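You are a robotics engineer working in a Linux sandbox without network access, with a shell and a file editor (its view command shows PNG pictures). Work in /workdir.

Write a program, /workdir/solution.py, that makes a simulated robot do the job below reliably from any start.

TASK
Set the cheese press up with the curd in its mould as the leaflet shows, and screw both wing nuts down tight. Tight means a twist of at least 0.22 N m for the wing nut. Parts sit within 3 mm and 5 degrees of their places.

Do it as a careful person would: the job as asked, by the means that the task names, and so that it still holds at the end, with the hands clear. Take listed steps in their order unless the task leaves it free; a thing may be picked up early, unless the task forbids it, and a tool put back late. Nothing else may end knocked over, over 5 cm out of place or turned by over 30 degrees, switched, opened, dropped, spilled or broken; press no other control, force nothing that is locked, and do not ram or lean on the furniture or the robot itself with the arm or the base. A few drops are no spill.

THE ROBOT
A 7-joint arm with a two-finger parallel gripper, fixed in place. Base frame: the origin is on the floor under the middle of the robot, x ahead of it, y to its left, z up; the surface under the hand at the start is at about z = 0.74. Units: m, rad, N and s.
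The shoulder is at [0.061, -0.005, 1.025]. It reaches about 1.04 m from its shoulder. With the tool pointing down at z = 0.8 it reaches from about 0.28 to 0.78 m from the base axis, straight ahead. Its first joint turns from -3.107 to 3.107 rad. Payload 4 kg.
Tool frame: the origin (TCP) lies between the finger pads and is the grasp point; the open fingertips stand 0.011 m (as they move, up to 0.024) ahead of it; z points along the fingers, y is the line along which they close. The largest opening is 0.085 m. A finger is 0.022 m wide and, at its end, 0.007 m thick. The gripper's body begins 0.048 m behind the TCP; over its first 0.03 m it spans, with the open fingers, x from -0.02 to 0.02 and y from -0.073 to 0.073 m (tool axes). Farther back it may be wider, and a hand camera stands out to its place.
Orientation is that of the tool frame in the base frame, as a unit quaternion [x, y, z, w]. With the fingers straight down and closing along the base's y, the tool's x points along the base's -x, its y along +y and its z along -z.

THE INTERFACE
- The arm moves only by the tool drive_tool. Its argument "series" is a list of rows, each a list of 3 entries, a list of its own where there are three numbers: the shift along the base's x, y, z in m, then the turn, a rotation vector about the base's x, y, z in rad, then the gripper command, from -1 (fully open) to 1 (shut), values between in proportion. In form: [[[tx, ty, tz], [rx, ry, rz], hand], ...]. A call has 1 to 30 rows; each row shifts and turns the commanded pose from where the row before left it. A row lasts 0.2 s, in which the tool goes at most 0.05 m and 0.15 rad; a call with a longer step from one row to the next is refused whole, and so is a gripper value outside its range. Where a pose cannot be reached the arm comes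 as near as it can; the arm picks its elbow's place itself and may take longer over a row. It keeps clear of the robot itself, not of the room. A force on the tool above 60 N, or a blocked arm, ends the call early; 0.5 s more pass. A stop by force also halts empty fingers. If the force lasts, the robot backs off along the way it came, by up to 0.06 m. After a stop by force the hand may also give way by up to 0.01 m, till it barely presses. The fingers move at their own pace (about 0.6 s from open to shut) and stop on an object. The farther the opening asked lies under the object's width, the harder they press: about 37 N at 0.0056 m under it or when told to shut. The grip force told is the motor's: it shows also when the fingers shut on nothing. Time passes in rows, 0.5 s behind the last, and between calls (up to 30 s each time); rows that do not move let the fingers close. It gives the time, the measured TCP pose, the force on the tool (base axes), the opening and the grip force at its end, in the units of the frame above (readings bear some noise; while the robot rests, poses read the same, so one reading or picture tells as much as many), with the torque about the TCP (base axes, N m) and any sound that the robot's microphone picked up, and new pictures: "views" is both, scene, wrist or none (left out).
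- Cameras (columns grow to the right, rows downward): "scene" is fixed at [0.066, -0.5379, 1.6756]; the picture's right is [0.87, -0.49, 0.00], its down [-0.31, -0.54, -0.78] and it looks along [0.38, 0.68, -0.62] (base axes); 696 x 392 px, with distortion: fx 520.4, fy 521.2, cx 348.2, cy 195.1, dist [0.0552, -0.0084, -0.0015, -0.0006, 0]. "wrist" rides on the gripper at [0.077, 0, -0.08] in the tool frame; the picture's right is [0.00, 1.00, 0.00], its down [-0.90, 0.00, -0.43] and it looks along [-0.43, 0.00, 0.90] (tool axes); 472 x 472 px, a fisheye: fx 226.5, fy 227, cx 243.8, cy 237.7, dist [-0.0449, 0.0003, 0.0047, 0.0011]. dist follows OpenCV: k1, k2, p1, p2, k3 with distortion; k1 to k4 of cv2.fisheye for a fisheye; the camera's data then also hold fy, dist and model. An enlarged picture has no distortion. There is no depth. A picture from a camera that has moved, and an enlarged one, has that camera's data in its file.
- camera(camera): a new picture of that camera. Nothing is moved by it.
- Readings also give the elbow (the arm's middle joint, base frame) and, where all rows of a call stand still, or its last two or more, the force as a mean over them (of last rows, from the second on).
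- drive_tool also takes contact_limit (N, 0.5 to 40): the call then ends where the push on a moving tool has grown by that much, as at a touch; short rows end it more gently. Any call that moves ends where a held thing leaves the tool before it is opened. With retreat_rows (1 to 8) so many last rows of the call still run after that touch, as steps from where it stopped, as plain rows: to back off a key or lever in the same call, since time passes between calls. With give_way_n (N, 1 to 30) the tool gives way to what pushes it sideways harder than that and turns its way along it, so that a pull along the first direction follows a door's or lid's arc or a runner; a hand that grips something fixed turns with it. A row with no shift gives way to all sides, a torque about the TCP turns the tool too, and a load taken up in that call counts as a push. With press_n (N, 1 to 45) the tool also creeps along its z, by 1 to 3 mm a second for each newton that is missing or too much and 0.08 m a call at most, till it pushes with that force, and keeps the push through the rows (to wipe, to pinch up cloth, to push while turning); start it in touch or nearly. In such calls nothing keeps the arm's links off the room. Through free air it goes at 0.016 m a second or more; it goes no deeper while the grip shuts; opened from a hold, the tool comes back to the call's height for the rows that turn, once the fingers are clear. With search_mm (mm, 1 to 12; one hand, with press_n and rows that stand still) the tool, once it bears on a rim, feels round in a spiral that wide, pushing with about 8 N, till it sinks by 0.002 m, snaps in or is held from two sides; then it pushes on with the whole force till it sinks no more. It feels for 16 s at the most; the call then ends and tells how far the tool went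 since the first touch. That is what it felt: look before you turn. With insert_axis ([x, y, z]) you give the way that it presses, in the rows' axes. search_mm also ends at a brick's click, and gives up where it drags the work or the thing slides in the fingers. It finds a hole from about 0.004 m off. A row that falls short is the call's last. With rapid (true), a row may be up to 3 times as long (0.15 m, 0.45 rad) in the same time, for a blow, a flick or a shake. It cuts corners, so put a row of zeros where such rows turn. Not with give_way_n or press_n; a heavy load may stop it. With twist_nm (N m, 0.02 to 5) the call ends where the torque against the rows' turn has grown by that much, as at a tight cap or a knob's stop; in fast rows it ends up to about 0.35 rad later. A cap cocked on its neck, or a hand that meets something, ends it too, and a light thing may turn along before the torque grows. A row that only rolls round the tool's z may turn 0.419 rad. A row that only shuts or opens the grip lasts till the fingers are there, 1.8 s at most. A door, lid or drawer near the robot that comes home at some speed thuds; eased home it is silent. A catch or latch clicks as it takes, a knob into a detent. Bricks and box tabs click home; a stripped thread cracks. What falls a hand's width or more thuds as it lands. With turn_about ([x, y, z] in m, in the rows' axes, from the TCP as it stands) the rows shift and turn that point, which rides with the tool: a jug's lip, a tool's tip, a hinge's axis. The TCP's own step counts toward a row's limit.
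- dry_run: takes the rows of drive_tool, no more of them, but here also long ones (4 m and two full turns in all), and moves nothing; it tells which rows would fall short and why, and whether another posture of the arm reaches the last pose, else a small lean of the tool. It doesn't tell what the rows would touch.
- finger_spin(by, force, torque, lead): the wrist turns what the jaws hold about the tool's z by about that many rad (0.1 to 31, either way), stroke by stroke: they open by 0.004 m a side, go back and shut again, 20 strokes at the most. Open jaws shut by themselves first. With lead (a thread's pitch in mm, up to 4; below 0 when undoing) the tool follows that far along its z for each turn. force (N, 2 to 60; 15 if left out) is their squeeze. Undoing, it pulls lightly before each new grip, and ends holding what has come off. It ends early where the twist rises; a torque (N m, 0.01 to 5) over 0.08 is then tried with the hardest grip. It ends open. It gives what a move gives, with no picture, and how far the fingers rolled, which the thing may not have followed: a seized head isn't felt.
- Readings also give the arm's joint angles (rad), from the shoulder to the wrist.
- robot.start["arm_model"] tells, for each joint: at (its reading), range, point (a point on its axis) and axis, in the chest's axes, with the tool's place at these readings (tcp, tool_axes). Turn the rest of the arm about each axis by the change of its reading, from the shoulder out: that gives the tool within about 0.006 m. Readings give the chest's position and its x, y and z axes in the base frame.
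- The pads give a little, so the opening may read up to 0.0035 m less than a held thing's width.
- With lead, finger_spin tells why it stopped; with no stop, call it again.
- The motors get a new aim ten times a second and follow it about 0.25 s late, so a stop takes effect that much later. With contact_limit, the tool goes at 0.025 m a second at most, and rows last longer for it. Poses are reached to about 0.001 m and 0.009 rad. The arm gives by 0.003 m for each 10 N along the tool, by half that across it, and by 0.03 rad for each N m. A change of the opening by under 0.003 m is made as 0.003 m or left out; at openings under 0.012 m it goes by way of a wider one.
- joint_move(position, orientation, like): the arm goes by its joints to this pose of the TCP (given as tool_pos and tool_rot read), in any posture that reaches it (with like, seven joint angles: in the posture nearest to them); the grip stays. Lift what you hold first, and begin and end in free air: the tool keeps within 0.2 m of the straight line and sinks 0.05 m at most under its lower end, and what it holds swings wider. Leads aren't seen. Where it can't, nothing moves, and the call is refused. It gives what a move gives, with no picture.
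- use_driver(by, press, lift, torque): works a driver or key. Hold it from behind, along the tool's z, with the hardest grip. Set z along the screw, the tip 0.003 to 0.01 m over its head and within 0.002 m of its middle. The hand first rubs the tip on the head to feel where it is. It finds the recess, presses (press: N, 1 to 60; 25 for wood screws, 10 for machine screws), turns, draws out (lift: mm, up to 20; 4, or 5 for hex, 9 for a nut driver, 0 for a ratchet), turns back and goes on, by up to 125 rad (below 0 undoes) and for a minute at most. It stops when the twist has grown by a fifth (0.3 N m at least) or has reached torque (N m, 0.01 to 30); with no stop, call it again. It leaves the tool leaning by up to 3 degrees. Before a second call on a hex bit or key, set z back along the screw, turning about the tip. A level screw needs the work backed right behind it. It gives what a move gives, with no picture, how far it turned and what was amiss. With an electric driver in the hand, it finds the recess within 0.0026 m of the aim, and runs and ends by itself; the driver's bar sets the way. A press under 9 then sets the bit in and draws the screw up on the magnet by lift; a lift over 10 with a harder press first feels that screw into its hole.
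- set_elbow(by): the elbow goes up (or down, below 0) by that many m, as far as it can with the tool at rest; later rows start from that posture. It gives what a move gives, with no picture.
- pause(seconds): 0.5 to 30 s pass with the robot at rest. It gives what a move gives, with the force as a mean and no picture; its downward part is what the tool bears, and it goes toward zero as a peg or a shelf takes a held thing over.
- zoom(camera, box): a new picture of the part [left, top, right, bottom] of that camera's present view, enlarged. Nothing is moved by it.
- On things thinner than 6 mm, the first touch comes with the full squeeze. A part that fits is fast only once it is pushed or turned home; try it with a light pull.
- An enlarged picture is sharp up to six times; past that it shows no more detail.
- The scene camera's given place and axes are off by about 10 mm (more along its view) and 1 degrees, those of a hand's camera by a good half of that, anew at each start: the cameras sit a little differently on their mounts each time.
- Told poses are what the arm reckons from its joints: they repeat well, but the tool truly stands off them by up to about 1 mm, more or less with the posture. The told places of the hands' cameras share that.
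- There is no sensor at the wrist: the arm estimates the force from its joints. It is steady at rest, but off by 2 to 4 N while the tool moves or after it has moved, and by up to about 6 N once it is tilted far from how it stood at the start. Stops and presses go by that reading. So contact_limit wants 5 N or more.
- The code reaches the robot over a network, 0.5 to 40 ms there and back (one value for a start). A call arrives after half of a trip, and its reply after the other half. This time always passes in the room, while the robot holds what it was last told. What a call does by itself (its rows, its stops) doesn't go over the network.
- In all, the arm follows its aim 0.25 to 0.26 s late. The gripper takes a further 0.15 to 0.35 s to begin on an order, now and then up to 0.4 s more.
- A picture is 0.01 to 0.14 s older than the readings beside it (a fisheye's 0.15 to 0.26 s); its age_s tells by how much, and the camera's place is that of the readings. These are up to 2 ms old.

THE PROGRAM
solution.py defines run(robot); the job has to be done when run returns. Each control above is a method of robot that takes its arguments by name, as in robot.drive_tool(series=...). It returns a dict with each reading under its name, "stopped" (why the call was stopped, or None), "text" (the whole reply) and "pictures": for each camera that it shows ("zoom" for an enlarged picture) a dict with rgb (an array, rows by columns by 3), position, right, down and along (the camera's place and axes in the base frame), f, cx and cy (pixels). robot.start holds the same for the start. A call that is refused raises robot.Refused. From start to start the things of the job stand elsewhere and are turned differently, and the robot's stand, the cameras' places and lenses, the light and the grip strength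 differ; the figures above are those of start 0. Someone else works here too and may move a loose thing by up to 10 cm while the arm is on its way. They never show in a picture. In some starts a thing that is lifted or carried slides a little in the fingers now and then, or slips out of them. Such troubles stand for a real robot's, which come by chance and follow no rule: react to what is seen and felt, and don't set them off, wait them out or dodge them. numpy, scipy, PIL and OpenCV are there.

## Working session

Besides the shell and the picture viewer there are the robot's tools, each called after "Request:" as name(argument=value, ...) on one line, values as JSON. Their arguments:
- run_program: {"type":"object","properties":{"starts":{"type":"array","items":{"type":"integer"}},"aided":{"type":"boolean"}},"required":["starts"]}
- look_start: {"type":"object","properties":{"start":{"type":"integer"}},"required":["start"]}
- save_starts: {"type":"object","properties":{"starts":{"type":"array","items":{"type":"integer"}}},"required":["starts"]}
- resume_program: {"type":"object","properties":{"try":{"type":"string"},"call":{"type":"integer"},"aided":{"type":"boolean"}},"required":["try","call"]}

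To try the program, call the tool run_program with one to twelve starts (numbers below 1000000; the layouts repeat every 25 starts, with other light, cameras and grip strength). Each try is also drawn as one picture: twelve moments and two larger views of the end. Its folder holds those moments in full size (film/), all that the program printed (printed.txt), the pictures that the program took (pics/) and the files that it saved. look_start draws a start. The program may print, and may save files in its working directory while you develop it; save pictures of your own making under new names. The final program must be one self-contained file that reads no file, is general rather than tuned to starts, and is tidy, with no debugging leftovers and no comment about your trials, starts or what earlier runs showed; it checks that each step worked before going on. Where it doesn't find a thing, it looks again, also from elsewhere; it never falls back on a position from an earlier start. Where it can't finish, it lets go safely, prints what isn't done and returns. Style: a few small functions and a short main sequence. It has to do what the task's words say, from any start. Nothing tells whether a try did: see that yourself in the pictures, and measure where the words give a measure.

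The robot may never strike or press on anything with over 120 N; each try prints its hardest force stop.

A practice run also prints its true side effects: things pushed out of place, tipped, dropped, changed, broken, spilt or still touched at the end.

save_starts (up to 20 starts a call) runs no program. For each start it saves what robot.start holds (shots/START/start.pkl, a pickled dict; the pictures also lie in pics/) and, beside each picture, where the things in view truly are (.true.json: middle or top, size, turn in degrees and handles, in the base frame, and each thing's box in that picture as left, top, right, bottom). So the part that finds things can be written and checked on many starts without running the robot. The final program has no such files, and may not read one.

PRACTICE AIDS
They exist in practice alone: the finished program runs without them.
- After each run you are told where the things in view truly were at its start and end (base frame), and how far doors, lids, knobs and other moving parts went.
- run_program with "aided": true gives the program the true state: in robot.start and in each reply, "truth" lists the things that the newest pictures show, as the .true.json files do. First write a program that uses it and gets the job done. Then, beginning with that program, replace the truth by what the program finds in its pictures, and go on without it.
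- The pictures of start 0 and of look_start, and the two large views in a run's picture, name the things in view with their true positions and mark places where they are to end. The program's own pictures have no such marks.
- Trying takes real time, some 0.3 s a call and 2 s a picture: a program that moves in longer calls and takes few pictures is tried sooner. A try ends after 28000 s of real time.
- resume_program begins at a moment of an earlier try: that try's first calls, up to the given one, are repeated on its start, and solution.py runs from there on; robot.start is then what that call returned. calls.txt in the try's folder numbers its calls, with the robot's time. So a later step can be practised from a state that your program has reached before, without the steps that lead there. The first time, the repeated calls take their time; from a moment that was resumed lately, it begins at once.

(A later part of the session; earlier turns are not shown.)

```bash
cd /workdir && md5sum solution.py final_059.py && wc -l solution.py && python3 -m py_compile solution.py && echo compiled && grep -nE "open\(|imwrite|pickle|truth|np\.load|\.save" solution.py; ls -d runs/059* runs/060*; for d in runs/059* runs/060*; do echo "== $d"; cat $d/printed.txt | tail -n 12; done; ls runs/060_start384
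```

```text
82c65649a26263f3c48cb02459581335  solution.py
82c65649a26263f3c48cb02459581335  final_059.py
1828 solution.py
compiled
719:def in_the_open(place, views, room):
735:        if near and in_the_open(pose[:3, 3], near, room):
850:        return seen and unsupported(part, pose, others) < 0.025 and in_the_open(pose[:3, 3], [view], room)
1385:            places = [place for place in table if in_the_open(place, views, self.room)]
runs/059_start226
runs/059_start252
runs/059_start279
runs/059_start305
runs/059_start469
runs/059_start496
runs/060_start200
runs/060_start331
runs/060_start358
runs/060_start384
runs/060_start410
runs/060_start437
== runs/059_start226
The press is set up and both wing nuts are tight.
== runs/059_start252
the curd does not stay in the fingers; trying again
The press is set up and both wing nuts are tight.
== runs/059_start279
The press is set up and both wing nuts are tight.
== runs/059_start305
the washer has left the fingers; trying again
The press is set up and both wing nuts are tight.
== runs/059_start469
The press is set up and both wing nuts are tight.
== runs/059_start496
the bar is out of the fingers' reach; trying again
The press is set up and both wing nuts are tight.
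== runs/060_start200
the washer has left the fingers; trying again
the washer has left the fingers; trying again
a pose is out of reach; trying again
the nut has left the fingers; trying again
the nut has left the fingers; trying again
The press is set up and both wing nuts are tight.
== runs/060_start331
the bar has left the fingers; trying again
the bar has left the fingers; trying again
The press is set up and both wing nuts are tight.
== runs/060_start358
the follower is not on the press; trying again
The press is set up and both wing nuts are tight.
== runs/060_start384
the mould has left the fingers; trying again
the arm stopped: stopped in row 2: the force on the tool changed by as much as was asked; the commanded pose now lies on the row's line, as far along as the tool got; trying again
the arm stopped: stopped in row 2: the force on the tool changed by as much as was asked; the commanded pose now lies on the row's line, as far along as the tool got; trying again
the nut has left the fingers; trying again
the nut has left the fingers; trying again
the nut has left the fingers; trying again
The press is set up and both wing nuts are tight.
== runs/060_start410
The press is set up and both wing nuts are tight.
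== runs/060_start437
The press is set up and both wing nuts are tight.
calls.txt
film
film.png
pics
printed.txt
solution.py
```

View /workdir/runs/060_start384/film.png

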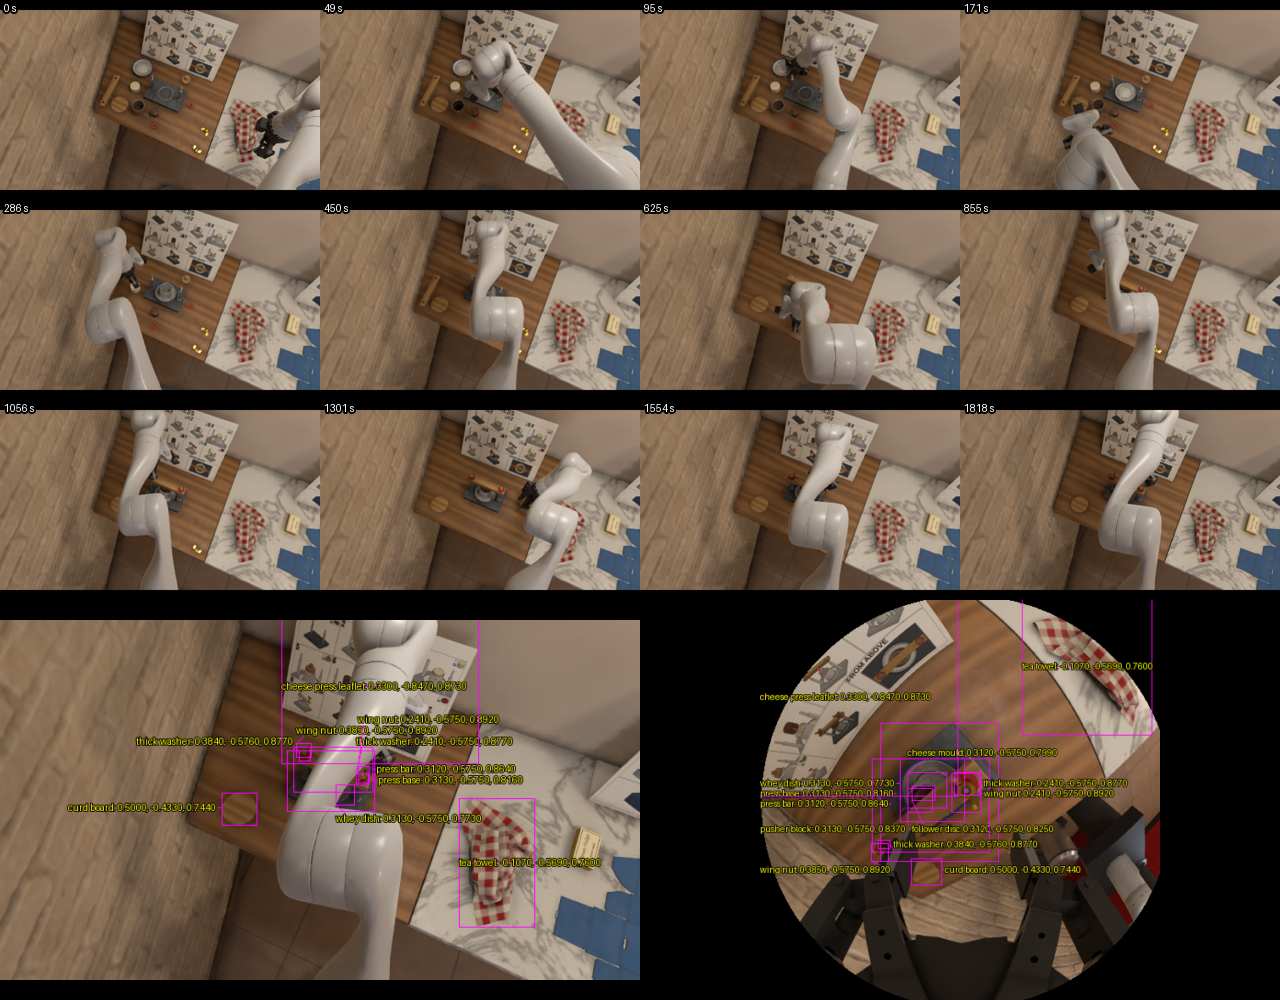

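```bash
cd /workdir && md5sum runs/059*/solution.py runs/060*/solution.py | awk '{print $1}' | sort | uniq -c
```

```text
     12 82c65649a26263f3c48cb02459581335
```

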